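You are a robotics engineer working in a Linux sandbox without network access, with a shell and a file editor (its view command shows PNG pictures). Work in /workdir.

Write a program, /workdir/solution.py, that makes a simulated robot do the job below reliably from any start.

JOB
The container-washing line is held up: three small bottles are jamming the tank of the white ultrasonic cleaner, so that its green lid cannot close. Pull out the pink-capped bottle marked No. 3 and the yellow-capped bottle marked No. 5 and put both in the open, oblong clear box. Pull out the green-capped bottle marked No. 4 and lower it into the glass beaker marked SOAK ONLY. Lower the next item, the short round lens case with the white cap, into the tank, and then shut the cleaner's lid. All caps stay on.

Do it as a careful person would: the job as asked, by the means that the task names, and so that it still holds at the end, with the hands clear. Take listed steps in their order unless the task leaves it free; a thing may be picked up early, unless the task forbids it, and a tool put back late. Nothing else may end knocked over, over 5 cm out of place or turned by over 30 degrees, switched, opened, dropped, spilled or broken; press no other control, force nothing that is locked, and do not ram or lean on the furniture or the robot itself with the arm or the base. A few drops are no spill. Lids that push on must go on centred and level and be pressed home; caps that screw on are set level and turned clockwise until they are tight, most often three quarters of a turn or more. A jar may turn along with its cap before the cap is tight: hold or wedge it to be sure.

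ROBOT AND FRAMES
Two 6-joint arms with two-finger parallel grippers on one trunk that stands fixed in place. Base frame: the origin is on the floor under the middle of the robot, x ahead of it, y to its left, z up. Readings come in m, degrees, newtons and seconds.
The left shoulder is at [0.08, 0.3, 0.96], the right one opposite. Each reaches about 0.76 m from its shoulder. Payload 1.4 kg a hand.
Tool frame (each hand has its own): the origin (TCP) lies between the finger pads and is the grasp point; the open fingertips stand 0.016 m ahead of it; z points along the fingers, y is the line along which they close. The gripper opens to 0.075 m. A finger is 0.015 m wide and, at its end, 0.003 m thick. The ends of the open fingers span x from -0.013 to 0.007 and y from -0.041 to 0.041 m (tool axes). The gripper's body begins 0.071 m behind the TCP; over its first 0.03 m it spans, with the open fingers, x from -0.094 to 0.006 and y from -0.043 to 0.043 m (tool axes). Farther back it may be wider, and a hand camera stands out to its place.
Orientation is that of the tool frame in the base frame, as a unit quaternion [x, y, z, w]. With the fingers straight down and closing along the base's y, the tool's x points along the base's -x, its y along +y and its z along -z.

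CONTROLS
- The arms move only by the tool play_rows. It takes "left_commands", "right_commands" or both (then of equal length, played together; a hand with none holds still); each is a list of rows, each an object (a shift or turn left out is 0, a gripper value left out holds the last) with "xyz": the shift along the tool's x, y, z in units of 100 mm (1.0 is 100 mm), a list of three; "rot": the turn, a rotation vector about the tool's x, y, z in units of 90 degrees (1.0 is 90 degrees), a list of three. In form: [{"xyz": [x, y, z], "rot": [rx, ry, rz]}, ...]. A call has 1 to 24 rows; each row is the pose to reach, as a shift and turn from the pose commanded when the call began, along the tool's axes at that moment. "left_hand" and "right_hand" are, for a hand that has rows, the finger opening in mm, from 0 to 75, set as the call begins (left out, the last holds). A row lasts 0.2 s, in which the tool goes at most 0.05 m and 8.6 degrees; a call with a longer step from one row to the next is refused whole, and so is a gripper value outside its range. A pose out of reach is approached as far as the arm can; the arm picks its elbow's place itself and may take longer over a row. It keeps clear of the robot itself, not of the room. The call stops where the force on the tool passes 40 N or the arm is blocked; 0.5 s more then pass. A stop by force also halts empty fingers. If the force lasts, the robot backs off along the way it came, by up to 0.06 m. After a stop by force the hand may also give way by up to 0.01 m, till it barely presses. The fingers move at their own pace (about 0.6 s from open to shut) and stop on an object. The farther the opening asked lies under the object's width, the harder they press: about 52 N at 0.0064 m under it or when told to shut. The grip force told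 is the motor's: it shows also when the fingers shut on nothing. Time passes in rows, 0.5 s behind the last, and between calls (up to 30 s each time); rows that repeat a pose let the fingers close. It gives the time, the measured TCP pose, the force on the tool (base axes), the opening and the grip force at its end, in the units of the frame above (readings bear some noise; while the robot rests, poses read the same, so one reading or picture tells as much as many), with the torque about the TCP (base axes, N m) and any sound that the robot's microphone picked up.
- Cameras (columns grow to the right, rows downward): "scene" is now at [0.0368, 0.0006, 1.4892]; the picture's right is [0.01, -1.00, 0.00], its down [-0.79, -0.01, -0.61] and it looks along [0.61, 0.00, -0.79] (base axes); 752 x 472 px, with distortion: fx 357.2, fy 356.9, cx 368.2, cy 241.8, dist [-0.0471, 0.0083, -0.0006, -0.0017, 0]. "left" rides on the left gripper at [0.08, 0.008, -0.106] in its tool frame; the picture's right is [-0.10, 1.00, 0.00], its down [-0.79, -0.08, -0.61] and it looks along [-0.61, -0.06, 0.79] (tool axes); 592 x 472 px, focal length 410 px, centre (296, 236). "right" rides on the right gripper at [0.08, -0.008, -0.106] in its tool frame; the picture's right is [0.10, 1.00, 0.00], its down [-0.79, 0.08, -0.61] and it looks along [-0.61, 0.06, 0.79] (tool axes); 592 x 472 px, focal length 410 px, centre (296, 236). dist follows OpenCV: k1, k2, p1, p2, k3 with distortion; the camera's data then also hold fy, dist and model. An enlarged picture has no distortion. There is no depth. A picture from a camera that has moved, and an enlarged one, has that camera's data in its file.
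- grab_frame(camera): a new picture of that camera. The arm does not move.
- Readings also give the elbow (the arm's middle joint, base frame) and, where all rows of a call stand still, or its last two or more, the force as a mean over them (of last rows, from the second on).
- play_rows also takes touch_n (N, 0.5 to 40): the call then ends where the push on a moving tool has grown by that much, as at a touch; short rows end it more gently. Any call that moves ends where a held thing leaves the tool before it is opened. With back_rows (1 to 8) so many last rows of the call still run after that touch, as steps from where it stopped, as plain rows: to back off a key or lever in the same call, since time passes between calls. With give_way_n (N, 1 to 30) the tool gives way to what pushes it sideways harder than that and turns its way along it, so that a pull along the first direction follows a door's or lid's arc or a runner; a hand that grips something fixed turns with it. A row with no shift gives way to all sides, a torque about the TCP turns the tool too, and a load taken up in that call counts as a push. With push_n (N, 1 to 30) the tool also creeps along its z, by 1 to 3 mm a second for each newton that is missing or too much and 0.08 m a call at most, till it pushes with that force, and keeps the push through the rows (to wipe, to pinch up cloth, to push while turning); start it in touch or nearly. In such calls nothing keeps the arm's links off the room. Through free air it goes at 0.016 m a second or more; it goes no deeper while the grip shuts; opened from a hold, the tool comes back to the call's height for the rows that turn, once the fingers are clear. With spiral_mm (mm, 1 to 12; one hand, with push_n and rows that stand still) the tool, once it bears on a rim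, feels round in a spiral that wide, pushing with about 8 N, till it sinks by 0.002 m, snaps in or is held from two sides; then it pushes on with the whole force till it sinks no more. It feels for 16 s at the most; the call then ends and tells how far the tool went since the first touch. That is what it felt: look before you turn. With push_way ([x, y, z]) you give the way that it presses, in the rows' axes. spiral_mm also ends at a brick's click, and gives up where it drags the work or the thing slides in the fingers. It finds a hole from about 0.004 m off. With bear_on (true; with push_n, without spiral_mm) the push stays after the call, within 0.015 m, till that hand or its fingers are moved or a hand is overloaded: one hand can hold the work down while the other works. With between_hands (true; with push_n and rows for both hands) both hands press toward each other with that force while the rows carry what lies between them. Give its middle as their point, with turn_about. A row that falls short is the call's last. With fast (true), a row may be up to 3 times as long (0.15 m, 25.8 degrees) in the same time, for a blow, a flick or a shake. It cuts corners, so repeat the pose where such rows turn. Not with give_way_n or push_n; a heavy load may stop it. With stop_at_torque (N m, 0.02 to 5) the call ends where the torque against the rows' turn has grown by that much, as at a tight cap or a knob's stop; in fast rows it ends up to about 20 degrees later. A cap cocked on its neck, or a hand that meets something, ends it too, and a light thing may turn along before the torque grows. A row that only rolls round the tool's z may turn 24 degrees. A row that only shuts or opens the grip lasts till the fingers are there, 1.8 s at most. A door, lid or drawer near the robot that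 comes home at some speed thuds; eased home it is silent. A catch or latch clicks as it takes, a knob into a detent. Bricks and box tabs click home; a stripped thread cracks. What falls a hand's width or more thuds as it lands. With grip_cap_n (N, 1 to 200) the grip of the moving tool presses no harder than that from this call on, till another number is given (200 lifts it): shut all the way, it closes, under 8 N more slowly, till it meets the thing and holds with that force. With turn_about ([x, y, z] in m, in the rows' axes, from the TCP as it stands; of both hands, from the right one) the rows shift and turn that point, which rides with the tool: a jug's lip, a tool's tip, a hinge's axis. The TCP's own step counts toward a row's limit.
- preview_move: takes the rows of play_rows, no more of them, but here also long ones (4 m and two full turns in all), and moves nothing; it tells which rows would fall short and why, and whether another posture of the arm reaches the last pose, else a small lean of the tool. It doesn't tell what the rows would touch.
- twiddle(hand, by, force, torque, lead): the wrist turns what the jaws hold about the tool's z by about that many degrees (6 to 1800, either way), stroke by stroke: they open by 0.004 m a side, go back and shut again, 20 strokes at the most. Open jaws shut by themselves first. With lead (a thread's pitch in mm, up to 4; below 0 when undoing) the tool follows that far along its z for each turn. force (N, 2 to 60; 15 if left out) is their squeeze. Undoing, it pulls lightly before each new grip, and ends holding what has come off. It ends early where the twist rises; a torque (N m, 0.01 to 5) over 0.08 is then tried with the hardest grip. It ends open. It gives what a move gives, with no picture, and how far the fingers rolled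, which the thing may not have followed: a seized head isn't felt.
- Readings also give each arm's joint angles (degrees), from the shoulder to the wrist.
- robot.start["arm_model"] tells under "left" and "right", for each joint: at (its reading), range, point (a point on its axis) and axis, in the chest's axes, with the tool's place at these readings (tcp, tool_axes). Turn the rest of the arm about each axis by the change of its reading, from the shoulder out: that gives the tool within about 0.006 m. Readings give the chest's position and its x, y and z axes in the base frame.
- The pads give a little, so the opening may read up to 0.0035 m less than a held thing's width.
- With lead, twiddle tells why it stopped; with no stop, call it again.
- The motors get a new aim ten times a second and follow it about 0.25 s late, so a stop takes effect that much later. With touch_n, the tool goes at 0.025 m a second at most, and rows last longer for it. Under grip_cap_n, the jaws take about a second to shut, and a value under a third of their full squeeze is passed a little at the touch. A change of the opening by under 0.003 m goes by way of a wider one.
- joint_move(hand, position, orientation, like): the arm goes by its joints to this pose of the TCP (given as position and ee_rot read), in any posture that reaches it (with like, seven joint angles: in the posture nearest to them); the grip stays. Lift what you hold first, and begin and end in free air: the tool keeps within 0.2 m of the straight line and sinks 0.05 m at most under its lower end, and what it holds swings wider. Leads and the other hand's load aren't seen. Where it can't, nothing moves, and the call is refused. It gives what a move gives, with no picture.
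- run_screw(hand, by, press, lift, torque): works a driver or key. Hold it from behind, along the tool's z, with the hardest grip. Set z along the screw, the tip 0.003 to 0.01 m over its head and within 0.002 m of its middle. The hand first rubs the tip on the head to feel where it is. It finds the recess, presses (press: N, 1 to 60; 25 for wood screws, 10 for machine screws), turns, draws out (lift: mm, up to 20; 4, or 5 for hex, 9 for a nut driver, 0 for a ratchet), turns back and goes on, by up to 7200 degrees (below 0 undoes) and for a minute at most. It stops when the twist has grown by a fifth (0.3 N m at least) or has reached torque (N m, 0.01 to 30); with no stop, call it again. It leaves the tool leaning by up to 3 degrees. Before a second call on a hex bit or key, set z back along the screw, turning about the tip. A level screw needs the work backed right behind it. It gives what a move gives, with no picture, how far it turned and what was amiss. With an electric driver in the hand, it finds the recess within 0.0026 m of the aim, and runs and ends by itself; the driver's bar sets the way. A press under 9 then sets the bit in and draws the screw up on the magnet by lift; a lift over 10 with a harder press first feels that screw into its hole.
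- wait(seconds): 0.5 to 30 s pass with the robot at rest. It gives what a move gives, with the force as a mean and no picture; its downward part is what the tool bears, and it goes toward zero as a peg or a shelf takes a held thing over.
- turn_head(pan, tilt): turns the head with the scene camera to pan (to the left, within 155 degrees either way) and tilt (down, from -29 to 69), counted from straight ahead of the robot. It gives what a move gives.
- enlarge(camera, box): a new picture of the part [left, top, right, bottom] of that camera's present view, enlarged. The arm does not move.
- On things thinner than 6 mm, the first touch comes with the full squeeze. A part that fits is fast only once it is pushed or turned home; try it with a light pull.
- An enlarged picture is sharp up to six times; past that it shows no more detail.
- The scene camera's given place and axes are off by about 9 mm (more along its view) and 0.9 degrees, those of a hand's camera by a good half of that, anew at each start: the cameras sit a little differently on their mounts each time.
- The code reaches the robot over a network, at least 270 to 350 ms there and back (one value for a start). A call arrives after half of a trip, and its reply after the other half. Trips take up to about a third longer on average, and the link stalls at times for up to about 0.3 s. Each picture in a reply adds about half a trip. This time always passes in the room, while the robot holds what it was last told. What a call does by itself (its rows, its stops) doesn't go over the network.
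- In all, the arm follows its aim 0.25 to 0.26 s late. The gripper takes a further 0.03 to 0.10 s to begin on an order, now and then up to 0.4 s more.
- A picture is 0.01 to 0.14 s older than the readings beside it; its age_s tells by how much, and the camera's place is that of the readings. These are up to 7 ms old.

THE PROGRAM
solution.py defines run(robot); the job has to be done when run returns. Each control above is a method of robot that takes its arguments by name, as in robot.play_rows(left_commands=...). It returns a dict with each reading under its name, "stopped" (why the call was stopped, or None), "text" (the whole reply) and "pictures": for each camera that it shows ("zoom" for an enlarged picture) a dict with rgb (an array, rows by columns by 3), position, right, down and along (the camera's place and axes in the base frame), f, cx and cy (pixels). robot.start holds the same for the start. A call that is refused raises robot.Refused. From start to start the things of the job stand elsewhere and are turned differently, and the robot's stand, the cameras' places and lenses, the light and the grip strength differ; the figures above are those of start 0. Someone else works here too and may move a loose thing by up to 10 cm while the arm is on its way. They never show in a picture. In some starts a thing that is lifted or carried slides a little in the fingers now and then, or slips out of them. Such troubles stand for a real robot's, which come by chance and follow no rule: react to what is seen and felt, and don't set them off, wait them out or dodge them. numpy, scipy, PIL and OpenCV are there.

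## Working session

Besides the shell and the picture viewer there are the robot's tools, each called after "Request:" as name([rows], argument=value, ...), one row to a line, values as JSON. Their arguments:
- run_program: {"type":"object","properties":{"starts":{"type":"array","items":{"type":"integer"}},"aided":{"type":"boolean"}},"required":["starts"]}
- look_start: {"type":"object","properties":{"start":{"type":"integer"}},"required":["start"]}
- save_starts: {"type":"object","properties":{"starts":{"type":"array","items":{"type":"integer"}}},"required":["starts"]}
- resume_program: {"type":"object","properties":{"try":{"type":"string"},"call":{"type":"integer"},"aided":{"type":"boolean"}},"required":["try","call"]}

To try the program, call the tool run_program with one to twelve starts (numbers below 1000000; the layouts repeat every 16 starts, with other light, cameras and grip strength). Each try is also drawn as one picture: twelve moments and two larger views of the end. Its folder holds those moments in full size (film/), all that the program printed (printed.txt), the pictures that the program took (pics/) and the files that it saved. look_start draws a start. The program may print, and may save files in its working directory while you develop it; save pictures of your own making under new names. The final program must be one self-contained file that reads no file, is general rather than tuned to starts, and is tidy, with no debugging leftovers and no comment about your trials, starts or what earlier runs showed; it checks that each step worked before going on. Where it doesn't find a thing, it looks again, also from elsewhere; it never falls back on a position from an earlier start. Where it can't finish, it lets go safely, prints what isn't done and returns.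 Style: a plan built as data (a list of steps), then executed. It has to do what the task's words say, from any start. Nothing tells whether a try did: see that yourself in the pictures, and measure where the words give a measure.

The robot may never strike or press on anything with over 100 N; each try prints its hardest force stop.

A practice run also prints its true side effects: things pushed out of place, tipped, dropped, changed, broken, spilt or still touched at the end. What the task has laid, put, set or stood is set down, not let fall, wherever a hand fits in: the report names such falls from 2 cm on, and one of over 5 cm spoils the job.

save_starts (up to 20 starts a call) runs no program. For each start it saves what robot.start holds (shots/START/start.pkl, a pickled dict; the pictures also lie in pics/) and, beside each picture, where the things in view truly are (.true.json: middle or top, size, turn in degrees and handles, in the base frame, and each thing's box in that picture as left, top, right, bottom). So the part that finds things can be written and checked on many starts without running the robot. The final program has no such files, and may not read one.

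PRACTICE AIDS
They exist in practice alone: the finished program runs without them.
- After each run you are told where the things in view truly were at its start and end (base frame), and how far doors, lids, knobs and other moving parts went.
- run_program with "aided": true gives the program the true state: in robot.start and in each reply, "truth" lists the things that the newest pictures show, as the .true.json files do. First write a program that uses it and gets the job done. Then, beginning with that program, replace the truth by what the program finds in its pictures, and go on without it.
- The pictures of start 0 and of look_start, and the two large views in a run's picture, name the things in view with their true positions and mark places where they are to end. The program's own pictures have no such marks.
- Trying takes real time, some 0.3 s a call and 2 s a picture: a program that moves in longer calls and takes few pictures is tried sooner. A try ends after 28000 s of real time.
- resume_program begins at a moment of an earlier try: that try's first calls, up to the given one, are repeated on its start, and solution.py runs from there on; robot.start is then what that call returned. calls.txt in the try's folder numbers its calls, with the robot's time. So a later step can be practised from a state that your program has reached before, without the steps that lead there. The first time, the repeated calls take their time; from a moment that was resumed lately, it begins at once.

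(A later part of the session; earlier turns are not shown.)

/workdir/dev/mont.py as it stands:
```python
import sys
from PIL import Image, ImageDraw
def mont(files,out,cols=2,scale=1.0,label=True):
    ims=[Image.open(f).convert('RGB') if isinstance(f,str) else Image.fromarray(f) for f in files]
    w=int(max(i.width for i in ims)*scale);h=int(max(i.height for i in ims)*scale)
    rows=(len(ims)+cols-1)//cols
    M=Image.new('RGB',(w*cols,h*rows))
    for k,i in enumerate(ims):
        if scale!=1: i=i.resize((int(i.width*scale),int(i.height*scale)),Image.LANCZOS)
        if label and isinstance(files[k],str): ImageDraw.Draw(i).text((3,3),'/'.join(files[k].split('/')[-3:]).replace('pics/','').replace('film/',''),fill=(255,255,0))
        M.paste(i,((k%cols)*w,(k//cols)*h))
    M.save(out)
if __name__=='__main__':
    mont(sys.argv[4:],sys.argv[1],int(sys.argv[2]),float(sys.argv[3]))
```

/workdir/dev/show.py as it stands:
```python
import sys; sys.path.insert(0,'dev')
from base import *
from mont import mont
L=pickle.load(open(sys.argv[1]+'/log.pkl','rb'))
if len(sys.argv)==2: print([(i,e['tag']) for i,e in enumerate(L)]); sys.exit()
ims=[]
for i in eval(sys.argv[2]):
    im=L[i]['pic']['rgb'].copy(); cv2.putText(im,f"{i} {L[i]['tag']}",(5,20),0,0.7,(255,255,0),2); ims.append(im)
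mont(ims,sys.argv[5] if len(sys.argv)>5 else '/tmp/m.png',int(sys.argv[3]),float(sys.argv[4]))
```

Request:
run_program(starts=[1,3,4,5,6,7], aided=true)

```text
start 1: the program crashed; ended at 9 s after 4 calls; force stops 0; side effects: none; picture: runs/006_start1/film.png
truly, at the start (base frame, m): travel bottle middle [0.6, 0.088, 0.902], turned -90.0 degrees; travel box middle [0.536, 0.298, 0.83], turned -66.0 degrees; travel bottle middle [0.6, 0.04, 0.902], turned -90.0 degrees; travel bottle middle [0.6, -0.008, 0.902], turned -90.0 degrees; soaking beaker middle [0.564, -0.152, 0.847], turned 93.0 degrees; ultrasonic cleaner middle [0.602, 0.04, 0.859], turned -90.0 degrees; ultrasonic cleaner lid middle [0.667, 0.04, 0.99], turned to 88.0 degrees (shut 0.0, open 105.0); dial middle [0.47, -0.33, 0.848], turned to 0.0 degrees (shut 0.0, open 355.0); kitchen timer middle [0.47, -0.33, 0.817], turned -90.0 degrees; ultrasonic cleaner time key middle [0.532, 0.084, 0.853], slid to -0.0 (shut 0.0, open 0.002); sponge middle [0.47, 0.54, 0.816]; lens case cap middle [0.44, -0.04, 0.833], turned -90.0 degrees; travel bottle cap middle [0.6, 0.088, 0.935], turned -90.0 degrees; kitchen roll middle [0.7, -0.33, 0.915], turned -90.0 degrees; spray bottle trigger middle [0.663, 0.42, 1.025], turned to -0.0 degrees (shut 0.0, open 20.0); ultrasonic cleaner start key middle [0.532, -0.004, 0.853], slid to -0.0 (shut 0.0, open 0.002)
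truly, at the end (base frame, m): travel bottle middle [0.6, 0.088, 0.902], turned -90.0 degrees; travel box middle [0.536, 0.298, 0.83], turned -66.0 degrees; travel bottle middle [0.6, 0.04, 0.902], turned -90.0 degrees; travel bottle middle [0.6, -0.008, 0.902], turned -90.0 degrees; soaking beaker middle [0.564, -0.152, 0.847], turned 93.0 degrees; ultrasonic cleaner middle [0.602, 0.04, 0.859], turned -90.0 degrees; ultrasonic cleaner lid middle [0.667, 0.04, 0.99], turned to 88.0 degrees (shut 0.0, open 105.0); dial middle [0.47, -0.33, 0.848], turned to 0.0 degrees (shut 0.0, open 355.0); kitchen timer middle [0.47, -0.33, 0.817], turned -90.0 degrees; sponge middle [0.47, 0.54, 0.816]; spray bottle trigger middle [0.663, 0.42, 1.025], turned to -0.0 degrees (shut 0.0, open 20.0); kitchen scale tare button middle [0.329, 0.79, 0.769], slid to -0.0 (shut 0.0, open 0.002); spray bottle middle [0.7, 0.42, 0.935], turned 0.0 degrees
truly, parts that move: ultrasonic cleaner lid turns from 0 (shut) to 105 (open) degrees: 88 at the start, 88 to 88 on the way, 88 at the end; dial turns from 0 (shut) to 355 (open) degrees: 0 at the start, 0 to 0 on the way, 0 at the end; ultrasonic cleaner time key slides from 0 (shut) to 2 (open) mm: -0 at the start, -0 to -0 on the way, -0 at the end; spray bottle trigger turns from 0 (shut) to 20 (open) degrees: -0 at the start, -0 to -0 on the way, -0 at the end; ultrasonic cleaner start key slides from 0 (shut) to 2 (open) mm: -0 at the start, -0 to -0 on the way, -0 at the end; kitchen scale tare button slides from 0 (shut) to 2 (open) mm: -0 at the start, -0 to -0 on the way, -0 at the end
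left 3.0 [0.27 0.42 1.  ] err [-0.3, 0.7, 1.4] F [1.3, 0.6, 1.4] w 0.075 
right 6.0 [ 0.27 -0.42  1.  ] err [0.1, 0.2, 2.1] F [3.1, 0.6, 2.2] w 0.0749 
Traceback (most recent call last):
  File "solution.py", line 136, in run
    try: job(robot,b)
         ~~~^^^^^^^^^
  File "solution.py", line 147, in job
    box=T(tr,'travel box')[0]; bk=T(tr,'soaking beaker')[0]; lc=T(tr,'lens case cap')[0]
                                                                ~~~~~~~~~~~~~~~~~~~~~^^^
IndexError: list index out of range

start 3: the program crashed; ended at 8 s after 4 calls; force stops 0; side effects: none; picture: runs/006_start3/film.png
truly, at the start (base frame, m): travel bottle middle [0.65, 0.088, 0.902], turned -90.0 degrees; travel box middle [0.556, 0.274, 0.83], turned 14.0 degrees; travel bottle middle [0.65, 0.04, 0.902], turned -90.0 degrees; travel bottle middle [0.65, -0.008, 0.902], turned -90.0 degrees; soaking beaker middle [0.495, -0.147, 0.847], turned 76.0 degrees; ultrasonic cleaner middle [0.652, 0.04, 0.859], turned -90.0 degrees; ultrasonic cleaner lid middle [0.717, 0.04, 0.99], turned to 88.0 degrees (shut 0.0, open 105.0); dial middle [0.52, -0.33, 0.848], turned to 0.0 degrees (shut 0.0, open 355.0); kitchen timer middle [0.52, -0.33, 0.817], turned -90.0 degrees; sponge middle [0.52, 0.54, 0.816]; lens case cap middle [0.49, -0.04, 0.833], turned -90.0 degrees; ultrasonic cleaner time key middle [0.582, 0.084, 0.853], slid to -0.0 (shut 0.0, open 0.002); travel bottle cap middle [0.65, 0.088, 0.935], turned -90.0 degrees; ultrasonic cleaner start key middle [0.582, -0.004, 0.853], slid to -0.0 (shut 0.0, open 0.002); kitchen roll middle [0.75, -0.33, 0.915], turned -90.0 degrees; top sideboard drawer middle [0.561, 0.11, 0.631], slid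 to 0.0 (shut 0.0, open 0.308)
truly, at the end (base frame, m): travel bottle middle [0.65, 0.088, 0.902], turned -90.0 degrees; travel box middle [0.556, 0.274, 0.83], turned 14.0 degrees; travel bottle middle [0.65, 0.04, 0.902], turned -90.0 degrees; travel bottle middle [0.65, -0.008, 0.902], turned -90.0 degrees; soaking beaker middle [0.495, -0.147, 0.847], turned 76.0 degrees; ultrasonic cleaner middle [0.652, 0.04, 0.859], turned -90.0 degrees; ultrasonic cleaner lid middle [0.717, 0.04, 0.99], turned to 88.0 degrees (shut 0.0, open 105.0); dial middle [0.52, -0.33, 0.848], turned to 0.0 degrees (shut 0.0, open 355.0); kitchen timer middle [0.52, -0.33, 0.817], turned -90.0 degrees; sponge middle [0.52, 0.54, 0.816]; spray bottle trigger middle [0.713, 0.42, 1.025], turned to -0.0 degrees (shut 0.0, open 20.0)
truly, parts that move: ultrasonic cleaner lid turns from 0 (shut) to 105 (open) degrees: 88 at the start, 88 to 88 on the way, 88 at the end; dial turns from 0 (shut) to 355 (open) degrees: 0 at the start, 0 to 0 on the way, 0 at the end; ultrasonic cleaner time key slides from 0 (shut) to 2 (open) mm: -0 at the start, -0 to -0 on the way, -0 at the end; ultrasonic cleaner start key slides from 0 (shut) to 2 (open) mm: -0 at the start, -0 to -0 on the way, -0 at the end; top sideboard drawer slides from 0 (shut) to 308 (open) mm: 0 at the start, 0 to 0 on the way, 0 at the end; spray bottle trigger turns from 0 (shut) to 20 (open) degrees: -0 at the start, -0 to -0 on the way, -0 at the end
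left 2.9 [0.27 0.42 1.  ] err [-1.0, 1.5, 1.6] F [2.5, 1.1, 2.3] w 0.075 
right 6.0 [ 0.27 -0.42  1.  ] err [0.1, 0.7, 2.1] F [4.0, 0.0, 3.6] w 0.0749 
Traceback (most recent call last):
  File "solution.py", line 136, in run
    try: job(robot,b)
         ~~~^^^^^^^^^
  File "solution.py", line 147, in job
    box=T(tr,'travel box')[0]; bk=T(tr,'soaking beaker')[0]; lc=T(tr,'lens case cap')[0]
                                                                ~~~~~~~~~~~~~~~~~~~~~^^^
IndexError: list index out of range

start 4: the program ran to its end; ended at 182 s after 119 calls; force stops 0; side effects: none; picture: runs/006_start4/film.png
truly, at the start (base frame, m): travel bottle middle [0.6, 0.038, 0.902], turned -90.0 degrees; travel box middle [0.502, 0.19, 0.83], turned 160.0 degrees; travel bottle middle [0.6, -0.01, 0.902], turned -90.0 degrees; travel bottle middle [0.6, -0.058, 0.902], turned -90.0 degrees; soaking beaker middle [0.539, -0.266, 0.847], turned -150.0 degrees; lens case middle [0.44, -0.09, 0.818], turned -90.0 degrees; ultrasonic cleaner middle [0.602, -0.01, 0.859], turned -90.0 degrees; ultrasonic cleaner lid middle [0.667, -0.01, 0.99], turned to 88.0 degrees (shut 0.0, open 105.0); dial middle [0.47, -0.38, 0.848], turned to 0.0 degrees (shut 0.0, open 355.0); kitchen timer middle [0.47, -0.38, 0.817], turned -90.0 degrees; sponge middle [0.47, 0.49, 0.816]; lens case cap middle [0.44, -0.09, 0.833], turned -90.0 degrees; ultrasonic cleaner start key middle [0.532, -0.054, 0.853], slid to -0.0 (shut 0.0, open 0.002); ultrasonic cleaner time key middle [0.532, 0.034, 0.853], slid to -0.0 (shut 0.0, open 0.002); spray bottle trigger middle [0.663, 0.37, 1.025], turned to -0.0 degrees (shut 0.0, open 20.0); kitchen roll middle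 [0.7, -0.38, 0.915], turned -90.0 degrees
truly, at the end (base frame, m): travel bottle middle [0.531, 0.18, 0.844], turned -78.0 degrees; travel box middle [0.502, 0.19, 0.83], turned 160.0 degrees; travel bottle middle [0.477, 0.201, 0.844], turned -73.0 degrees; travel bottle middle [0.544, -0.267, 0.844], turned -100.0 degrees; soaking beaker middle [0.535, -0.265, 0.847], turned -150.0 degrees; lens case middle [0.613, -0.016, 0.88], turned -93.0 degrees; ultrasonic cleaner middle [0.602, -0.01, 0.859], turned -90.0 degrees; ultrasonic cleaner lid middle [0.685, -0.01, 0.988], turned to 102.5 degrees (shut 0.0, open 105.0); dial middle [0.47, -0.38, 0.848], turned to 0.0 degrees (shut 0.0, open 355.0); kitchen timer middle [0.47, -0.38, 0.817], turned -90.0 degrees; sponge middle [0.47, 0.49, 0.816]; travel bottle cap middle [0.544, -0.267, 0.877], turned -100.0 degrees; travel bottle cap middle [0.477, 0.201, 0.877], turned -73.0 degrees; travel bottle cap middle [0.531, 0.18, 0.877], turned -78.0 degrees; spray bottle trigger middle [0.663, 0.37, 1.025], turned to -0.0 degrees (shut 0.0, open 20.0); kitchen roll middle [0.7, -0.38, 0.915], turned -90.0 degrees
truly, parts that move: ultrasonic cleaner lid turns from 0 (shut) to 105 (open) degrees: 88 at the start, 88 to 102.5 on the way, 102.5 at the end; dial turns from 0 (shut) to 355 (open) degrees: 0 at the start, 0 to 0 on the way, 0 at the end; ultrasonic cleaner start key slides from 0 (shut) to 2 (open) mm: -0 at the start, -0 to -0 on the way, -0 at the end; ultrasonic cleaner time key slides from 0 (shut) to 2 (open) mm: -0 at the start, -0 to -0 on the way, -0 at the end; spray bottle trigger turns from 0 (shut) to 20 (open) degrees: -0 at the start, -0 to -0 on the way, -0 at the end; top sideboard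 drawer slides from 0 (shut) to 308 (open) mm: 0 at the start, 0 to 0 on the way, 0 at the end
]
right 126.6 [ 0.44  -0.09   0.986] err [-1.8, -0.1, 3.3] F [-0.6, -0.5, -1.7] w 0.0357 
right 128.6 [ 0.564 -0.033  0.98 ] err [2.1, 2.4, 7.2] F [-13.5, -7.3, -4.5] w 0.0357 
    over true-read [ -8. -10. -34.] tilt 15 [0.558, -0.041, 0.953]
right 130.5 [ 0.608 -0.01   0.968] err [0.8, -2.7, -7.1] F [2.8, 0.9, 2.6] w 0.0357 
    over2 true-read [ 1. -5. -6.] tilt 1 [0.61, -0.018, 0.955]
right 135.3 [ 0.608 -0.01   0.953] err [-0.7, -0.2, -6.1] [0.1, 0.0, -5.0] [-1.9, -0.9, -2.1] F [8.0, 3.5, 1.9] w 0.0357 
    low true-read [ 4. -7. -6.] tilt 1 [0.61, -0.018, 0.945]
right 138.2 [ 0.608 -0.01   0.898] err [0.1, 0.6, 1.2] F [5.7, 2.3, 3.4] w 0.0357 
    down true-read [ 4. -7. -4.] tilt 0 [0.612, -0.016, 0.895]
right grip 50 0.0499 0.1 [1.2, 0.8, 1.2] None
right 143.5 [ 0.573 -0.03   1.031] err [-0.2, -2.6, 8.9] F [-1.1, 1.1, -0.5] w 0.0496 
right 146.0 [ 0.505 -0.01   1.043] err [-1.6, -1.6, -3.6] F [4.6, 3.7, 0.7] w 0.066 
right 148.3 [ 0.575 -0.01   1.063] err [0.8, 0.4, -0.9] F [-4.2, -2.8, -0.1] w 0.066 
right 150.8 [ 0.625 -0.01   1.063] err [-0.5, -1.4, 0.4] F [-9.7, -6.2, -1.7] w 0.066 
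right 154.6 [ 0.659 -0.01   1.063] err [-1.6, -1.5, -0.1] [-0.5, -0.6, 0.0] F [-4.1, -3.0, -0.3] w 0.066 
right grip 0 0.0 0.0 [-5.6, -3.8, -0.1] None
right grip 0 0.0 0.1 [-4.5, -2.7, 0.2] None
right 165.6 [ 0.564 -0.01   1.025] err [-2.1, -1.2, -1.5] F [5.9, 5.9, 0.7] w 0.0 
[{'name': 'ultrasonic cleaner lid', 'centre': [0.681, -0.01, 0.989], 'handles': [[0.693, -0.01, 1.06]], 'moves': 'turns', 'axis': [0.0, 1.0, 0.0], 'pivot': [0.668, -0.01, 0.922], 'now': 99.7, 'shut_open': [0.0, 105.0]}] 0.0
right 169.8 [ 0.525 -0.01   0.956] err [-1.1, -1.3, -2.2] F [-0.3, -1.4, 1.7] w 0.0 
[{'name': 'ultrasonic cleaner lid', 'centre': [0.681, -0.01, 0.989], 'handles': [[0.693, -0.01, 1.06]], 'moves': 'turns', 'axis': [0.0, 1.0, 0.0], 'pivot': [0.668, -0.01, 0.922], 'now': 99.7, 'shut_open': [0.0, 105.0]}] 0.0
right 172.8 [ 0.522 -0.01   0.929] err [6.5, 1.2, 16.2] F [-4.9, -3.8, 2.3] w 0.0 
[{'name': 'ultrasonic cleaner lid', 'centre': [0.681, -0.01, 0.989], 'handles': [[0.693, -0.01, 1.06]], 'moves': 'turns', 'axis': [0.0, 1.0, 0.0], 'pivot': [0.668, -0.01, 0.922], 'now': 99.8, 'shut_open': [0.0, 105.0]}] 0.0
right grip 66 0.0659 0.1 [-1.8, -1.9, 3.8] None
['chest position: [-0.0, -0.0, 0.96]', 'chest axes: [[1.0, 0.0, 0.0], [0.0, 1.0, 0.0], [0.0, 0.0, 1.0]]', 'head pan, tilt: [0.1, 52.0]']
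right 180.3 [ 0.27 -0.42  1.  ] err [-0.2, -1.9, -4.5] F [-3.0, 3.9, -4.6] w 0.0657

start 5: the program ran to its end; ended at 178 s after 117 calls; force stops 0; side effects: none; picture: runs/006_start5/film.png
truly, at the start (base frame, m): travel bottle middle [0.65, -0.012, 0.902], turned -90.0 degrees; travel box middle [0.559, 0.214, 0.83], turned -16.0 degrees; travel bottle middle [0.65, -0.06, 0.902], turned -90.0 degrees; travel bottle middle [0.65, -0.108, 0.902], turned -90.0 degrees; soaking beaker middle [0.495, -0.259, 0.847], turned 80.0 degrees; lens case middle [0.49, -0.14, 0.818], turned -90.0 degrees; ultrasonic cleaner middle [0.652, -0.06, 0.859], turned -90.0 degrees; ultrasonic cleaner lid middle [0.717, -0.06, 0.99], turned to 88.0 degrees (shut 0.0, open 105.0); dial middle [0.52, -0.43, 0.848], turned to 0.0 degrees (shut 0.0, open 355.0); kitchen timer middle [0.52, -0.43, 0.817], turned -90.0 degrees; lens case cap middle [0.49, -0.14, 0.833], turned -90.0 degrees; sponge middle [0.52, 0.44, 0.816]; ultrasonic cleaner start key middle [0.582, -0.104, 0.853], slid to -0.0 (shut 0.0, open 0.002); travel bottle cap middle [0.65, -0.108, 0.935], turned -90.0 degrees; ultrasonic cleaner time key middle [0.582, -0.016, 0.853], slid to -0.0 (shut 0.0, open 0.002); spray bottle trigger middle [0.713, 0.32, 1.025], turned to -0.0 degrees (shut 0.0, open 20.0)
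truly, at the end (base frame, m): travel bottle middle [0.587, 0.201, 0.844], turned -73.0 degrees; travel box middle [0.559, 0.214, 0.83], turned -15.0 degrees; travel bottle middle [0.529, 0.219, 0.844], turned -68.0 degrees; travel bottle middle [0.499, -0.259, 0.844], turned -105.0 degrees; soaking beaker middle [0.493, -0.26, 0.847], turned 77.0 degrees; lens case middle [0.661, -0.062, 0.88], turned -88.0 degrees; ultrasonic cleaner middle [0.652, -0.06, 0.859], turned -90.0 degrees; ultrasonic cleaner lid middle [0.726, -0.06, 0.989], turned to 95.6 degrees (shut 0.0, open 105.0); dial middle [0.52, -0.43, 0.848], turned to 0.0 degrees (shut 0.0, open 355.0); travel bottle cap middle [0.499, -0.259, 0.877], turned -105.0 degrees; sponge middle [0.52, 0.44, 0.816]; kitchen timer middle [0.52, -0.43, 0.817], turned -90.0 degrees; travel bottle cap middle [0.529, 0.219, 0.877], turned -68.0 degrees; travel bottle cap middle [0.587, 0.201, 0.877], turned -73.0 degrees; kitchen scale middle [0.465, 0.745, 0.759], turned -90.0 degrees
truly, parts that move: ultrasonic cleaner lid turns from 0 (shut) to 105 (open) degrees: 88 at the start, 88 to 95.6 on the way, 95.6 at the end; dial turns from 0 (shut) to 355 (open) degrees: 0 at the start, 0 to 0 on the way, 0 at the end; ultrasonic cleaner start key slides from 0 (shut) to 2 (open) mm: -0 at the start, -0 to -0 on the way, -0 at the end; ultrasonic cleaner time key slides from 0 (shut) to 2 (open) mm: -0 at the start, -0 to -0 on the way, -0 at the end; spray bottle trigger turns from 0 (shut) to 20 (open) degrees: -0 at the start, -0 to -0 on the way, -0 at the end; top sideboard drawer slides from 0 (shut) to 308 (open) mm: 0 at the start, 0 to 0 on the way, 0 at the end
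 -3.] tilt 0 [0.492, -0.141, 0.834]
right 125.7 [ 0.49  -0.14   0.986] err [-1.9, -5.2, 5.4] F [-0.3, 1.6, -1.4] w 0.0364 
right 127.7 [ 0.612 -0.079  0.98 ] err [-1.1, -4.5, -1.1] F [-8.2, -4.0, -3.8] w 0.0364 
    over true-read [-1. -3. -4.] tilt 10 [0.61, -0.086, 0.975]
right 129.6 [ 0.658 -0.06   0.968] err [1.9, 0.0, 3.8] F [2.2, 0.6, 2.1] w 0.0364 
    over2 true-read [ 0. -4. -5.] tilt 1 [0.66, -0.064, 0.967]
right 133.2 [ 0.658 -0.06   0.953] err [-2.8, -1.6, -8.4] [0.4, 0.5, 0.3] F [-2.4, -2.1, -2.9] w 0.0364 
    low true-read [ 1. -4. -5.] tilt 0 [0.659, -0.063, 0.948]
right 136.0 [ 0.658 -0.06   0.898] err [1.7, 1.9, 1.3] F [0.2, 1.1, 3.4] w 0.0364 
    down true-read [ 0. -4. -4.] tilt 1 [0.66, -0.062, 0.895]
right grip 50 0.0502 0.0 [-5.5, -3.4, 1.2] None
right 141.3 [ 0.616 -0.076  1.023] err [-1.1, -1.0, 0.0] F [2.8, -0.1, -0.9] w 0.0502 
right 143.6 [ 0.555 -0.06   1.043] err [0.5, -0.4, -1.2] F [3.7, 2.3, 1.4] w 0.0661 
right 145.9 [ 0.625 -0.06   1.063] err [2.5, 1.2, 1.6] F [-1.7, -1.2, 0.2] w 0.0661 
right 148.3 [ 0.675 -0.06   1.063] err [0.9, 0.8, -1.0] F [-6.2, -2.2, -0.1] w 0.0661 
right 150.8 [ 0.709 -0.06   1.063] err [-0.6, 0.7, -0.7] F [-6.9, -2.5, -0.9] w 0.0661 
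right grip 0 0.0 44.8 [-6.4, -2.6, -0.5] None
right grip 0 0.0 44.6 [-4.9, -2.4, -0.7] None
right 161.8 [ 0.614 -0.06   1.025] err [-0.3, 0.8, -1.9] F [5.4, 2.1, 0.7] w 0.0 
[{'name': 'ultrasonic cleaner lid', 'centre': [0.726, -0.06, 0.989], 'handles': [[0.733, -0.06, 1.061]], 'moves': 'turns', 'axis': [0.0, 1.0, 0.0], 'pivot': [0.718, -0.06, 0.922], 'now': 95.6, 'shut_open': [0.0, 105.0]}] 0.0
right 165.9 [ 0.575 -0.06   0.956] err [-1.7, -0.1, -4.1] F [0.8, 0.2, 1.7] w 0.0 
[{'name': 'ultrasonic cleaner lid', 'centre': [0.726, -0.06, 0.989], 'handles': [[0.733, -0.06, 1.061]], 'moves': 'turns', 'axis': [0.0, 1.0, 0.0], 'pivot': [0.718, -0.06, 0.922], 'now': 95.6, 'shut_open': [0.0, 105.0]}] 0.0
right 168.8 [ 0.572 -0.06   0.929] err [-2.9, -2.3, -8.3] F [-2.0, -0.8, 0.5] w 0.0 
[{'name': 'ultrasonic cleaner lid', 'centre': [0.726, -0.06, 0.989], 'handles': [[0.733, -0.06, 1.061]], 'moves': 'turns', 'axis': [0.0, 1.0, 0.0], 'pivot': [0.718, -0.06, 0.922], 'now': 95.6, 'shut_open': [0.0, 105.0]}] 0.0
right grip 66 0.0657 0.0 [-1.8, -1.0, 0.7] None
['chest position: [0.0, -0.0001, 0.96]', 'chest axes: [[1.0, 0.0, 0.0], [0.0, 1.0, 0.0], [0.0, 0.0, 1.0]]', 'head pan, tilt: [0.1, 51.9]']
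right 176.2 [ 0.27 -0.42  1.  ] err [0.9, -1.4, 1.4] F [-1.3, 1.8, -2.6] w 0.0657

start 6: the program ran to its end; ended at 172 s after 114 calls; force stops 0; side effects: none; picture: runs/006_start6/film.png
truly, at the start (base frame, m): travel bottle middle [0.65, 0.038, 0.902], turned -90.0 degrees; travel box middle [0.578, 0.32, 0.83], turned 56.0 degrees; travel bottle middle [0.65, -0.01, 0.902], turned -90.0 degrees; travel bottle middle [0.65, -0.058, 0.902], turned -90.0 degrees; soaking beaker middle [0.57, -0.218, 0.847], turned -41.0 degrees; ultrasonic cleaner middle [0.652, -0.01, 0.859], turned -90.0 degrees; ultrasonic cleaner lid middle [0.717, -0.01, 0.99], turned to 88.0 degrees (shut 0.0, open 105.0); dial middle [0.52, -0.38, 0.848], turned to 0.0 degrees (shut 0.0, open 355.0); kitchen timer middle [0.52, -0.38, 0.817], turned -90.0 degrees; lens case cap middle [0.49, -0.09, 0.833], turned -90.0 degrees; sponge middle [0.52, 0.49, 0.816]; ultrasonic cleaner start key middle [0.582, -0.054, 0.853], slid to -0.0 (shut 0.0, open 0.002); ultrasonic cleaner time key middle [0.582, 0.034, 0.853], slid to -0.0 (shut 0.0, open 0.002); spray bottle trigger middle [0.713, 0.37, 1.025], turned to -0.0 degrees (shut 0.0, open 20.0); travel bottle cap middle [0.65, -0.058, 0.935], turned -90.0 degrees; spray bottle middle [0.75, 0.37, 0.935], turned 0.0 degrees
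truly, at the end (base frame, m): travel bottle middle [0.596, 0.345, 0.844], turned -61.0 degrees; travel box middle [0.578, 0.32, 0.83], turned 56.0 degrees; travel bottle middle [0.56, 0.294, 0.844], turned -63.0 degrees; travel bottle middle [0.571, -0.217, 0.844], turned -104.0 degrees; soaking beaker middle [0.569, -0.217, 0.847], turned -43.0 degrees; ultrasonic cleaner middle [0.652, -0.009, 0.859], turned -91.0 degrees; ultrasonic cleaner lid middle [0.65, -0.009, 0.924], turned to -0.0 degrees (shut 0.0, open 105.0); dial middle [0.52, -0.38, 0.848], turned to 0.0 degrees (shut 0.0, open 355.0); kitchen timer middle [0.52, -0.38, 0.817], turned -90.0 degrees; sponge middle [0.52, 0.49, 0.816]; travel bottle cap middle [0.56, 0.294, 0.877], turned -63.0 degrees; travel bottle cap middle [0.596, 0.345, 0.877], turned -61.0 degrees; travel bottle cap middle [0.571, -0.217, 0.877], turned -104.0 degrees
truly, parts that move: ultrasonic cleaner lid turns from 0 (shut) to 105 (open) degrees: 88 at the start, -0 to 88 on the way, -0 at the end; dial turns from 0 (shut) to 355 (open) degrees: 0 at the start, 0 to 0 on the way, 0 at the end; ultrasonic cleaner start key slides from 0 (shut) to 2 (open) mm: -0 at the start, -0 to -0 on the way, -0 at the end; ultrasonic cleaner time key slides from 0 (shut) to 2 (open) mm: -0 at the start, -0 to -0 on the way, -0 at the end; spray bottle trigger turns from 0 (shut) to 20 (open) degrees: -0 at the start, -0 to -0 on the way, -0 at the end; top sideboard drawer slides from 0 (shut) to 308 (open) mm: 0 at the start, 0 to 0 on the way, 0 at the end
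3.] tilt 0 [0.49, -0.088, 0.833]
right 121.2 [ 0.49  -0.09   0.986] err [1.5, -0.2, 3.3] F [0.2, 0.0, -3.0] w 0.0366 
right 123.3 [ 0.613 -0.032  0.98 ] err [-0.0, 0.3, 2.9] F [-7.0, -3.5, -1.3] w 0.0366 
    over true-read [-3.  2. -4.] tilt 11 [0.61, -0.029, 0.979]
right 125.3 [ 0.658 -0.01   0.968] err [-1.1, -0.2, -5.6] F [3.3, 1.8, 1.0] w 0.0366 
    over2 true-read [-3.  3. -4.] tilt 1 [0.654, -0.007, 0.958]
right 127.4 [ 0.658 -0.01   0.953] err [-0.5, -0.1, -1.7] F [9.3, 5.1, 1.0] w 0.0366 
    low true-read [-3.  3. -5.] tilt 1 [0.654, -0.007, 0.946]
right 130.3 [ 0.658 -0.01   0.898] err [-0.5, 1.1, 1.6] F [1.1, 0.0, 2.8] w 0.0366 
    down true-read [-2.  3. -4.] tilt 0 [0.655, -0.006, 0.896]
right grip 50 0.0508 0.1 [-0.6, 0.4, 2.7] None
right 135.2 [ 0.613 -0.031  1.023] err [1.1, -0.1, 0.9] F [-0.1, 0.7, -2.6] w 0.0508 
right 137.4 [ 0.555 -0.01   1.043] err [-2.1, 1.6, -2.1] F [7.0, 4.7, 2.1] w 0.0659 
right 139.7 [ 0.625 -0.01   1.063] err [0.3, 0.5, -0.3] F [-4.8, -4.0, -0.8] w 0.0659 
right 143.4 [ 0.675 -0.01   1.063] err [-0.1, -0.7, 1.9] [0.4, 0.3, -0.4] F [1.8, 1.8, 1.9] w 0.0659 
right 145.9 [ 0.709 -0.01   1.063] err [-0.3, -1.2, 1.4] F [-7.8, -4.4, -0.7] w 0.0659 
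right grip 0 0.0439 12.0 [-5.3, -3.3, -0.3] None
right grip 0 0.0439 12.1 [-4.9, -2.7, 0.0] None
right 154.3 [ 0.614 -0.01   1.025] err [-0.4, -0.7, 2.1] F [4.8, 3.2, 1.5] w 0.0441 
[{'name': 'ultrasonic cleaner lid', 'centre': [0.673, -0.01, 0.972], 'handles': [[0.623, -0.01, 1.025]], 'moves': 'turns', 'axis': [0.0, 1.0, 0.0], 'pivot': [0.718, -0.01, 0.922], 'now': 46.5, 'shut_open': [0.0, 105.0]}] 0.0441
right 158.6 [ 0.575 -0.01   0.956] err [-2.8, -0.2, -1.7] F [-4.1, -0.6, 2.4] w 0.0441 
[{'name': 'ultrasonic cleaner lid', 'centre': [0.652, -0.009, 0.938], 'handles': [[0.582, -0.008, 0.954]], 'moves': 'turns', 'axis': [0.01, 1.0, 0.0], 'pivot': [0.718, -0.01, 0.922], 'now': 12.7, 'shut_open': [0.0, 105.0]}] 0.0441
right 161.5 [ 0.572 -0.01   0.929] err [-2.9, -0.5, -1.4] F [-4.8, -2.7, -0.3] w 0.0441 
[{'name': 'ultrasonic cleaner lid', 'centre': [0.65, -0.009, 0.926], 'handles': [[0.578, -0.008, 0.928]], 'moves': 'turns', 'axis': [0.01, 1.0, 0.0], 'pivot': [0.718, -0.01, 0.922], 'now': 1.8, 'shut_open': [0.0, 105.0]}] 0.0441
right grip 66 0.0659 0.1 [-0.1, 0.1, -0.3] None
['chest axes: [[1.0, 0.0, 0.0], [0.0, 1.0, 0.0], [0.0, 0.0, 1.0]]', 'head pan, tilt: [0.0, 52.0]', 'heard: thud']
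right 169.6 [ 0.27 -0.42  1.  ] err [2.8, -0.3, 0.0] F [-1.5, 1.3, -2.2] w 0.0659

start 7: the program ran to its end; ended at 199 s after 125 calls; force stops 0; side effects: none; picture: runs/006_start7/film.png
truly, at the start (base frame, m): travel bottle middle [0.6, 0.038, 0.902], turned -90.0 degrees; travel box middle [0.573, 0.305, 0.83], turned -89.0 degrees; travel bottle middle [0.6, -0.01, 0.902], turned -90.0 degrees; travel bottle middle [0.6, -0.058, 0.902], turned -90.0 degrees; soaking beaker middle [0.419, -0.245, 0.847], turned -178.0 degrees; lens case middle [0.44, -0.09, 0.818], turned -90.0 degrees; ultrasonic cleaner middle [0.602, -0.01, 0.859], turned -90.0 degrees; ultrasonic cleaner lid middle [0.667, -0.01, 0.99], turned to 88.0 degrees (shut 0.0, open 105.0); dial middle [0.47, -0.38, 0.848], turned to 0.0 degrees (shut 0.0, open 355.0); kitchen timer middle [0.47, -0.38, 0.817], turned -90.0 degrees; sponge middle [0.47, 0.49, 0.816]; lens case cap middle [0.44, -0.09, 0.833], turned -90.0 degrees; ultrasonic cleaner time key middle [0.532, 0.034, 0.853], slid to -0.0 (shut 0.0, open 0.002); spray bottle trigger middle [0.663, 0.37, 1.025], turned to -0.0 degrees (shut 0.0, open 20.0); spray bottle middle [0.7, 0.37, 0.935], turned 0.0 degrees; ultrasonic cleaner start key middle [0.532, -0.054, 0.853], slid to -0.0 (shut 0.0, open 0.002)
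truly, at the end (base frame, m): travel bottle middle [0.574, 0.271, 0.844], turned -72.0 degrees; travel box middle [0.574, 0.305, 0.83], turned -90.0 degrees; travel bottle middle [0.575, 0.332, 0.844], turned -56.0 degrees; travel bottle middle [0.425, -0.241, 0.844], turned -98.0 degrees; soaking beaker middle [0.418, -0.248, 0.847], turned -176.0 degrees; lens case middle [0.609, -0.014, 0.88], turned -92.0 degrees; ultrasonic cleaner middle [0.602, -0.009, 0.859], turned -90.0 degrees; ultrasonic cleaner lid middle [0.682, -0.01, 0.989], turned to 99.8 degrees (shut 0.0, open 105.0); dial middle [0.47, -0.38, 0.848], turned to 0.0 degrees (shut 0.0, open 355.0); travel bottle cap middle [0.425, -0.241, 0.877], turned -98.0 degrees; kitchen timer middle [0.47, -0.38, 0.817], turned -90.0 degrees; sponge middle [0.47, 0.49, 0.816]; travel bottle cap middle [0.575, 0.332, 0.877], turned -56.0 degrees; travel bottle cap middle [0.574, 0.271, 0.877], turned -72.0 degrees; spray bottle trigger middle [0.663, 0.37, 1.025], turned to -0.0 degrees (shut 0.0, open 20.0); kitchen scale tare button middle [0.329, 0.74, 0.769], slid to -0.0 (shut 0.0, open 0.002)
truly, parts that move: ultrasonic cleaner lid turns from 0 (shut) to 105 (open) degrees: 88 at the start, 88 to 99.8 on the way, 99.8 at the end; dial turns from 0 (shut) to 355 (open) degrees: 0 at the start, 0 to 0 on the way, 0 at the end; ultrasonic cleaner time key slides from 0 (shut) to 2 (open) mm: -0 at the start, -0 to -0 on the way, -0 at the end; spray bottle trigger turns from 0 (shut) to 20 (open) degrees: -0 at the start, -0 to -0 on the way, -0 at the end; ultrasonic cleaner start key slides from 0 (shut) to 2 (open) mm: -0 at the start, -0 to -0 on the way, -0 at the end; kitchen scale tare button slides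 from 0 (shut) to 2 (open) mm: -0 at the start, -0 to -0 on the way, -0 at the end; top sideboard drawer slides from 0 (shut) to 308 (open) mm: 0 at the start, 0 to 0 on the way, 0 at the end
[ 2. -6. -2.] tilt 0 [0.443, -0.095, 0.833]
right 144.2 [ 0.44  -0.09   0.986] err [-0.8, -0.7, 5.5] F [-1.7, -0.9, -2.7] w 0.036 
right 146.3 [ 0.564 -0.033  0.98 ] err [-1.8, 0.5, -3.4] F [-8.1, -4.4, -3.7] w 0.036 
    over true-read [ 1. -4. -3.] tilt 10 [0.563, -0.037, 0.974]
right 148.4 [ 0.608 -0.01   0.968] err [-1.2, 0.8, -7.0] F [-11.5, -5.3, -2.5] w 0.036 
    over2 true-read [ 1. -6. -5.] tilt 0 [0.608, -0.015, 0.956]
right 150.8 [ 0.608 -0.01   0.953] err [-0.5, 0.9, -0.3] F [8.6, 4.3, 1.1] w 0.036 
    low true-read [ 0. -5. -6.] tilt 0 [0.608, -0.014, 0.947]
right 153.9 [ 0.608 -0.01   0.898] err [-0.2, 0.8, 1.6] F [-0.3, 1.2, 1.5] w 0.036 
    down true-read [ 1. -6. -5.] tilt 0 [0.609, -0.015, 0.895]
right grip 50 0.0499 0.1 [-0.6, -0.1, 2.5] None
right 159.5 [ 0.57 -0.03  1.03] err [0.8, -0.4, 5.7] F [-1.3, -0.4, -2.9] w 0.0499 
right 162.0 [ 0.505 -0.01   1.043] err [-0.6, 1.2, 0.1] F [2.6, 2.4, -0.3] w 0.0661 
right 164.5 [ 0.575 -0.01   1.063] err [1.1, 0.1, 0.5] F [-3.9, -2.4, -1.3] w 0.0661 
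right 167.1 [ 0.625 -0.01   1.063] err [0.5, 1.0, 1.6] F [-4.9, -3.6, -0.5] w 0.0661 
right 169.7 [ 0.659 -0.01   1.063] err [0.1, 0.7, 1.1] F [-6.3, -3.8, -1.8] w 0.0661 
right grip 0 0.001 0.0 [-5.6, -3.4, -1.2] None
right grip 0 0.001 0.0 [-5.5, -2.6, -1.1] None
right 181.0 [ 0.564 -0.01   1.025] err [-0.3, 0.5, -2.4] F [5.1, 3.1, 0.3] w 0.001 
[{'name': 'ultrasonic cleaner lid', 'centre': [0.68, -0.01, 0.989], 'handles': [[0.69, -0.01, 1.06]], 'moves': 'turns', 'axis': [0.0, 1.0, 0.0], 'pivot': [0.668, -0.01, 0.922], 'now': 98.5, 'shut_open': [0.0, 105.0]}] 0.001
right 185.2 [ 0.525 -0.01   0.956] err [-1.1, -1.3, -3.4] F [0.9, -0.2, 1.6] w 0.001 
[{'name': 'ultrasonic cleaner lid', 'centre': [0.68, -0.01, 0.989], 'handles': [[0.69, -0.01, 1.06]], 'moves': 'turns', 'axis': [0.0, 1.0, 0.0], 'pivot': [0.668, -0.01, 0.922], 'now': 98.5, 'shut_open': [0.0, 105.0]}] 0.001
right 188.4 [ 0.522 -0.01   0.929] err [4.9, 2.3, 14.0] F [0.6, 1.1, 2.1] w 0.001 
[{'name': 'ultrasonic cleaner lid', 'centre': [0.68, -0.01, 0.989], 'handles': [[0.69, -0.01, 1.06]], 'moves': 'turns', 'axis': [0.0, 1.0, 0.0], 'pivot': [0.668, -0.01, 0.922], 'now': 98.6, 'shut_open': [0.0, 105.0]}] 0.001
right grip 66 0.0658 0.1 [-1.6, -1.1, 2.4] None
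['chest position: [-0.0001, -0.0001, 0.9601]', 'chest axes: [[1.0, 0.0, 0.0], [0.0, 1.0, 0.0], [0.0, 0.0, 1.0]]', 'head pan, tilt: [-0.1, 51.9]']
right 196.3 [ 0.27 -0.42  1.  ] err [-0.7, -1.0, -2.8] F [-1.2, 2.5, -4.7] w 0.0658
```

```bash
cd /workdir; grep -h -E "MOVED|STOP|UNREACH|heard" runs/006_start*/printed.txt | cut -c1-200; grep -E "true-read|grip" runs/006_start4/printed.txt | cut -c1-100 | awk '{printf "%s | ", $0} NR%3==0 {print ""}'; python3 - <<'E'
import re,glob,numpy as np
E1=[];n=[]
for f in glob.glob('runs/006_start[4-7]/printed.txt'):
    for l in open(f):
        if ' err ' in l:
            e=re.findall(r'\[[^\]]*\]',l.split(' err ')[1].split(' F ')[0]); E1.append(eval(e[0])); n.append(len(e))
E1=np.array(E1);print(np.percentile(np.abs(E1),[50,75,90,98],axis=0),np.bincount(n))
E
```

```text
MOVED soaking beaker [-0.004  0.001  0.   ] -150.0 -150.0
MOVED lens case cap [ 0.004 -0.007  0.   ] -91.0 -90.0
['chest axes: [[1.0, 0.0, 0.0], [0.0, 1.0, 0.0], [0.0, 0.0, 1.0]]', 'head pan, tilt: [0.0, 52.0]', 'heard: thud']
MOVED lens case cap [ 0.003 -0.005  0.   ] -91.0 -90.0
    pre1 true-read [ 51. -24. -73.] tilt 0 [0.6, 0.038, 0.935] |     pre2 true-read [ 26. -13. -39.] tilt 0 [0.6, 0.038, 0.935] | left grip 0 0.0254 50.1 [-6.2, 2.5, -0.1] None | 
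    gripped true-read [-1. -4. -5.] tilt 3 [0.599, 0.035, 0.936] |     over true-read [-2. -2. -5.] tilt 15 [0.479, 0.191, 0.995] |     over2 true-read [-0. -0. -4.] tilt 2 [0.528, 0.178, 0.976] | 
    low true-read [-0. -2. -4.] tilt 2 [0.53, 0.177, 0.93] |     down true-read [-1. -2. -3.] tilt 2 [0.529, 0.177, 0.878] | left grip 42 0.0422 0.1 [-1.9, 0.2, 1.4] None | 
    pre1 true-read [ 56. -27. -66.] tilt 0 [0.6, -0.01, 0.935] |     pre2 true-read [ 26. -15. -38.] tilt 0 [0.6, -0.01, 0.935] | left grip 0 0.0255 49.9 [-2.5, 1.0, -0.4] None | 
    gripped true-read [-2. -5. -5.] tilt 4 [0.598, -0.014, 0.936] |     over true-read [-1. -1. -6.] tilt 15 [0.422, 0.211, 0.996] |     over2 true-read [-0. -2. -4.] tilt 3 [0.475, 0.197, 0.975] | 
    low true-read [ 1. -0. -4.] tilt 3 [0.475, 0.198, 0.931] |     down true-read [ 0. -2. -3.] tilt 3 [0.476, 0.198, 0.878] | left grip 42 0.0425 0.0 [-1.3, -0.7, 2.1] None | 
    pre1 true-read [ 48.  22. -70.] tilt 0 [0.6, -0.058, 0.935] |     pre2 true-read [ 27.  11. -40.] tilt 0 [0.6, -0.058, 0.935] | right grip 0 0.0319 49.9 [6.4, 3.6, 1.2] None | 
    gripped true-read [ 2. -4. -1.] tilt 2 [0.6, -0.063, 0.936] |     over true-read [3. 0. 3.] tilt 14 [0.488, -0.27, 1.004] |     over2 true-read [2. 1. 2.] tilt 2 [0.542, -0.266, 0.984] | 
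    low true-read [ 2. -1.  2.] tilt 2 [0.54, -0.266, 0.937] |     down true-read [2. 1. 2.] tilt 3 [0.545, -0.266, 0.891] | right grip 34 0.0334 0.0 [2.9, -0.1, 5.8] None | 
    pre1 true-read [ 59.  32. -61.] tilt 0 [0.44, -0.09, 0.833] |     pre2 true-read [ 27.  14. -34.] tilt 0 [0.44, -0.09, 0.833] | right grip 0 0.0357 50.3 [2.9, 1.4, -0.1] None | 
    gripped true-read [ 5. -8. -4.] tilt 0 [0.444, -0.097, 0.833] |     over true-read [ -8. -10. -34.] tilt 15 [0.558, -0.041, 0.953] |     over2 true-read [ 1. -5. -6.] tilt 1 [0.61, -0.018, 0.955] | 
    low true-read [ 4. -7. -6.] tilt 1 [0.61, -0.018, 0.945] |     down true-read [ 4. -7. -4.] tilt 0 [0.612, -0.016, 0.895] | right grip 50 0.0499 0.1 [1.2, 0.8, 1.2] None | 
right grip 0 0.0 0.0 [-5.6, -3.8, -0.1] None | right grip 0 0.0 0.1 [-4.5, -2.7, 0.2] None | right grip 66 0.0659 0.1 [-1.8, -1.9, 3.8] None | 
[[ 1.05   0.9    2.35 ]
 [ 1.8    1.325  4.   ]
 [ 2.78   2.     6.48 ]
 [ 3.918  2.936 11.136]] [  0 166  16   3   7]
```

```bash
cd /workdir; python3 - <<'E'
import pickle,glob,numpy as np
np.set_printoptions(linewidth=200,suppress=True,precision=2)
for f in sorted(glob.glob('runs/006_start[4-7]/mlog.pkl')):
    M,_=pickle.load(open(f,'rb'))
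    for h in('left','right'):
        m=[x for x in M if x[0]==h]
        dq=np.array([x[2] for x in m]);w=np.array([x[3] for x in m]);e=np.array([x[4] for x in m])
        o=[]
        for j in range(5):
            a=e[(w[:,j]>0)&(dq[:,j]>0.3),j];b=e[(w[:,j]<0)&(dq[:,j]<-0.3),j]
            o.append('J%d %5.2f(%.2f) %5.2f(%.2f)'%(j+1,np.median(a),a.std(),np.median(b),b.std()) if len(a) and len(b) else '')
        print(f[9:15],h[0],' | '.join(o))
M,_=pickle.load(open('runs/006_start7/mlog.pkl','rb'))
for x in M[:44]: print(x[0][0],x[1][1:4].round(0),x[2][:4],x[3][:4],x[4][:4])
E
python3 dev/show.py runs/006_start4 | tr -d "'" ; python3 dev/show.py runs/006_start4 '[33,34,35,36,41,42,43,44]' 4 0.7
```

```text
start4 l  | J2 -0.57(0.45)  0.74(0.24) | J3 -0.72(0.31)  0.77(0.72) | J4 -0.32(0.43)  0.70(0.35) | 
start4 r J1 -0.15(0.06)  0.22(0.20) | J2 -0.74(0.41)  0.77(0.58) | J3 -0.77(0.67)  0.64(0.72) | J4 -0.69(0.52)  0.59(0.55) | J5 -0.24(0.16)  0.23(0.26)
start5 l  | J2 -0.56(0.31)  0.65(0.25) | J3 -0.45(0.38)  0.39(0.71) | J4 -0.25(0.52)  0.66(0.30) | 
start5 r J1 -0.24(0.16)  0.21(0.19) | J2 -0.64(0.46)  0.59(0.31) | J3 -0.22(0.50)  0.67(0.77) | J4 -0.35(0.49)  0.14(0.52) | J5 -0.17(0.10)  0.28(0.16)
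start6 l  | J2 -0.78(0.22)  0.69(0.37) | J3 -0.28(0.30)  0.55(0.72) | J4 -0.35(0.48)  0.46(0.26) | 
start6 r J1 -0.16(0.09)  0.20(0.18) | J2 -0.59(0.21)  0.96(0.31) | J3 -0.76(0.36)  0.30(0.41) | J4 -0.16(0.51)  0.81(0.41) | J5 -0.30(0.05)  0.62(0.23)
start7 l  | J2 -1.03(0.34)  0.79(0.32) | J3 -0.23(0.47)  0.46(0.68) | J4 -0.46(0.58)  0.29(0.36) | 
start7 r J1 -0.15(0.04)  0.17(0.18) | J2 -0.77(0.33)  0.49(0.39) | J3 -0.03(0.41)  0.68(0.59) | J4 -0.60(0.38)  0.14(0.34) | J5 -0.17(0.03)  0.30(0.23)
l [-20. 117.  58.] [-12.09 -10.52   6.73  -3.02] [-1. -1.  1. -1.] [ 0.08  0.69 -0.41  0.29]
r [-20. 117.  58.] [-9.89 -5.16  2.51 -4.24] [-1. -1.  1. -1.] [ 0.02 -0.18  0.09  0.37]
l [37. 54. 50.] [  0.    -0.27  10.52 -10.24] [ 1.  1.  1. -1.] [-0.06 -0.73  0.65 -0.19]
l [45. 49. 47.] [-0.08  3.85 -3.29 -0.9 ] [-1.  1. -1. -1.] [ 0.16 -0.52  0.31  0.39]
l [45. 49. 47.] [ 0.05 -0.34  0.95 -0.17] [ 0. -1.  1. -1.] [ 0.11  0.94 -0.18  0.11]
l [54. 40. 46.] [ 0.03  3.47 -3.78  0.31] [ 1.  1. -1.  1.] [-0.04 -1.71  2.44 -1.69]
l [54. 41. 46.] [-0.12  0.87 -1.24  0.78] [-1.  1. -1.  1.] [ 0.15 -1.18  1.29 -1.01]
l [54. 40. 46.] [0.07 0.23 0.02 0.23] [1. 1. 0. 1.] [-0.11 -0.72  0.2  -0.46]
l [54. 40. 46.] [-0.08 -0.3   1.06 -0.4 ] [-1. -1.  1. -1.] [ 0.19  0.5   0.53 -0.21]
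l [49. 35. 52.] [ 0.01 -0.7  -3.58  2.77] [ 0. -1. -1.  1.] [ 0.1  -0.17  0.72 -0.46]
l [31. 62. 63.] [-5.91 -0.69  1.22  3.96] [-1. -1.  1.  1.] [ 0.07  0.79 -0.19 -0.25]
l [28. 75. 38.] [  0.1   -1.54   8.68 -16.96] [ 1. -1.  1. -1.] [-0.13  0.96 -0.63  0.26]
l [29. 84. 28.] [-0.02  0.37  3.52 -3.78] [ 0.  1.  1. -1.] [ 0.   -0.84  0.13  0.11]
l [29. 84. 28.] [-0.18 -0.22 -0.38  0.28] [-1. -1. -1.  1.] [ 0.12  0.85  0.7  -0.31]
l [32. 92. 17.] [ 0.02  1.09  2.13 -3.25] [ 0.  1.  1. -1.] [ 0.18 -0.62 -0.51  0.69]
l [19. 80. 42.] [-0.   -1.48 -3.91  5.38] [-1. -1. -1.  1.] [0.24 0.82 0.22 0.07]
l [36. 60. 40.] [ 0.    1.59  6.98 -8.56] [ 1.  1.  1. -1.] [ 0.02 -1.19  0.26  0.22]
l [45. 53. 39.] [-0.12  4.63 -4.39 -0.3 ] [-1.  1. -1. -1.] [ 0.16 -0.95  0.8  -0.24]
l [45. 53. 39.] [ 0.02 -0.07  0.31  0.68] [ 0. -1.  1.  1.] [ 0.14  0.72  0.64 -1.04]
l [45. 53. 39.] [ 0.04  0.   -0.96  0.24] [ 0.  0. -1.  1.] [ 0.14  0.43  0.42 -0.05]
l [45. 53. 39.] [ 0.05  0.32  0.56 -0.76] [ 0.  1.  1. -1.] [ 0.21 -1.09 -0.27 -0.03]
l [55. 41. 40.] [-0.01  4.01 -4.96  0.99] [ 0.  1. -1.  1.] [ 0.11 -1.71  1.68 -1.5 ]
l [55. 41. 40.] [ 0.07  0.68 -0.68  0.55] [ 1.  1. -1.  1.] [-0.04 -1.1   0.66 -0.85]
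l [55. 41. 40.] [-0.13 -0.03  0.38 -0.15] [-1.  0.  1. -1.] [ 0.14 -0.87  0.81 -0.39]
l [55. 41. 40.] [ 0.09 -0.29 -1.13  0.44] [ 1. -1. -1.  1.] [-0.03  0.53  0.46 -0.08]
l [52. 32. 48.] [-0.06 -0.05 -4.12  2.96] [-1. -1. -1.  1.] [ 0.06  0.34 -0.59  0.34]
l [26. 70. 55.] [-6.68  0.46 -0.83  3.56] [-1.  1. -1.  1.] [-0.17 -0.85  0.32 -0.23]
l [24. 84. 28.] [  0.27  -1.22   9.06 -18.26] [ 1. -1.  1. -1.] [-0.25  0.95 -0.54  0.84]
l [25. 92. 19.] [-0.01  0.77  3.64 -4.94] [ 0.  1.  1. -1.] [-0.17 -0.8  -0.48  1.04]
l [25. 92. 19.] [-0.09 -0.22 -0.38 -0.43] [-1. -1. -1. -1.] [0.06 0.92 0.33 0.56]
l [29. 99.  7.] [ 0.02  1.16  1.63 -2.71] [ 1.  1.  1. -1.] [-0.23 -1.03 -0.44  0.35]
l [14. 90. 32.] [ 0.   -2.01 -3.21  5.22] [ 0. -1. -1.  1.] [-0.12  0.8   0.31 -0.31]
l [-20. 117.  58.] [-8.65 -5.22  3.2   5.93] [-1. -1.  1.  1.] [ 0.49  0.69 -0.37 -0.75]
r [36. 55. 51.] [ -0.    -0.45  10.87 -10.42] [ 1.  1.  1. -1.] [-0.11 -0.58 -0.35  0.21]
r [43. 51. 47.] [-0.06  3.39 -2.09 -1.45] [-1.  1. -1. -1.] [ 0.12 -0.98  0.81  0.28]
r [52. 44. 46.] [ 0.02  3.13 -2.88 -0.13] [ 1.  1. -1. -1.] [-0.12 -1.36  1.61 -0.61]
r [52. 44. 46.] [-0.09  0.42 -0.67  0.84] [-1.  1. -1.  1.] [ 0.09 -0.83  0.7  -0.6 ]
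r [49. 33. 55.] [ 0.03 -0.27 -3.95  3.03] [ 1. -1. -1.  1.] [-0.15 -0.23  0.38 -0.18]
r [ -4. 105.  54.] [-4.92 -7.88  8.02  3.41] [-1. -1.  1.  1.] [ 0.36  0.33  0.03 -0.7 ]
r [ -5. 114.  33.] [ -0.11   0.2    5.6  -14.77] [-1.  1.  1. -1.] [ 0.18 -0.43 -0.03 -0.07]
r [ -3. 123.  22.] [-0.    0.69  4.01 -5.1 ] [ 0.  1.  1. -1.] [ 0.24 -0.15 -0.53  0.4 ]
r [ -3. 123.  22.] [-0.06 -1.18  0.25 -0.14] [-1. -1.  1.  0.] [ 0.19  0.46 -0.22  0.2 ]
r [  2. 131.   8.] [ 0.01  1.85  2.16 -3.96] [ 0.  1.  1. -1.] [ 0.02 -0.89 -0.61 -0.42]
r [-12. 111.  43.] [-0.   -1.39 -4.83  6.22] [ 0. -1. -1.  1.] [ 0.23  0.17  0.87 -0.72]
[(0, start), (1, start), (2, scene), (3, cleaner), (4, box), (5, beaker), (6, case), (7, pre1), (8, pre2), (9, gripped), (10, over), (11, over2), (12, hover), (13, low), (14, down), (15, pre1), (16, pre2), (17, gripped), (18, over), (19, over2), (20, hover), (21, low), (22, down), (23, pre1), (24, pre2), (25, gripped), (26, over), (27, over2), (28, hover), (29, low), (30, down), (31, pre1), (32, pre2), (33, gripped), (34, over), (35, over2), (36, hover), (37, low), (38, down), (39, lid0), (40, lid1), (41, lid2), (42, lid3), (43, lidarc), (44, lidarc), (45, lidarc), (46, end), (47, cleaner_end), (48, box_end), (49, beaker_end)]
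```

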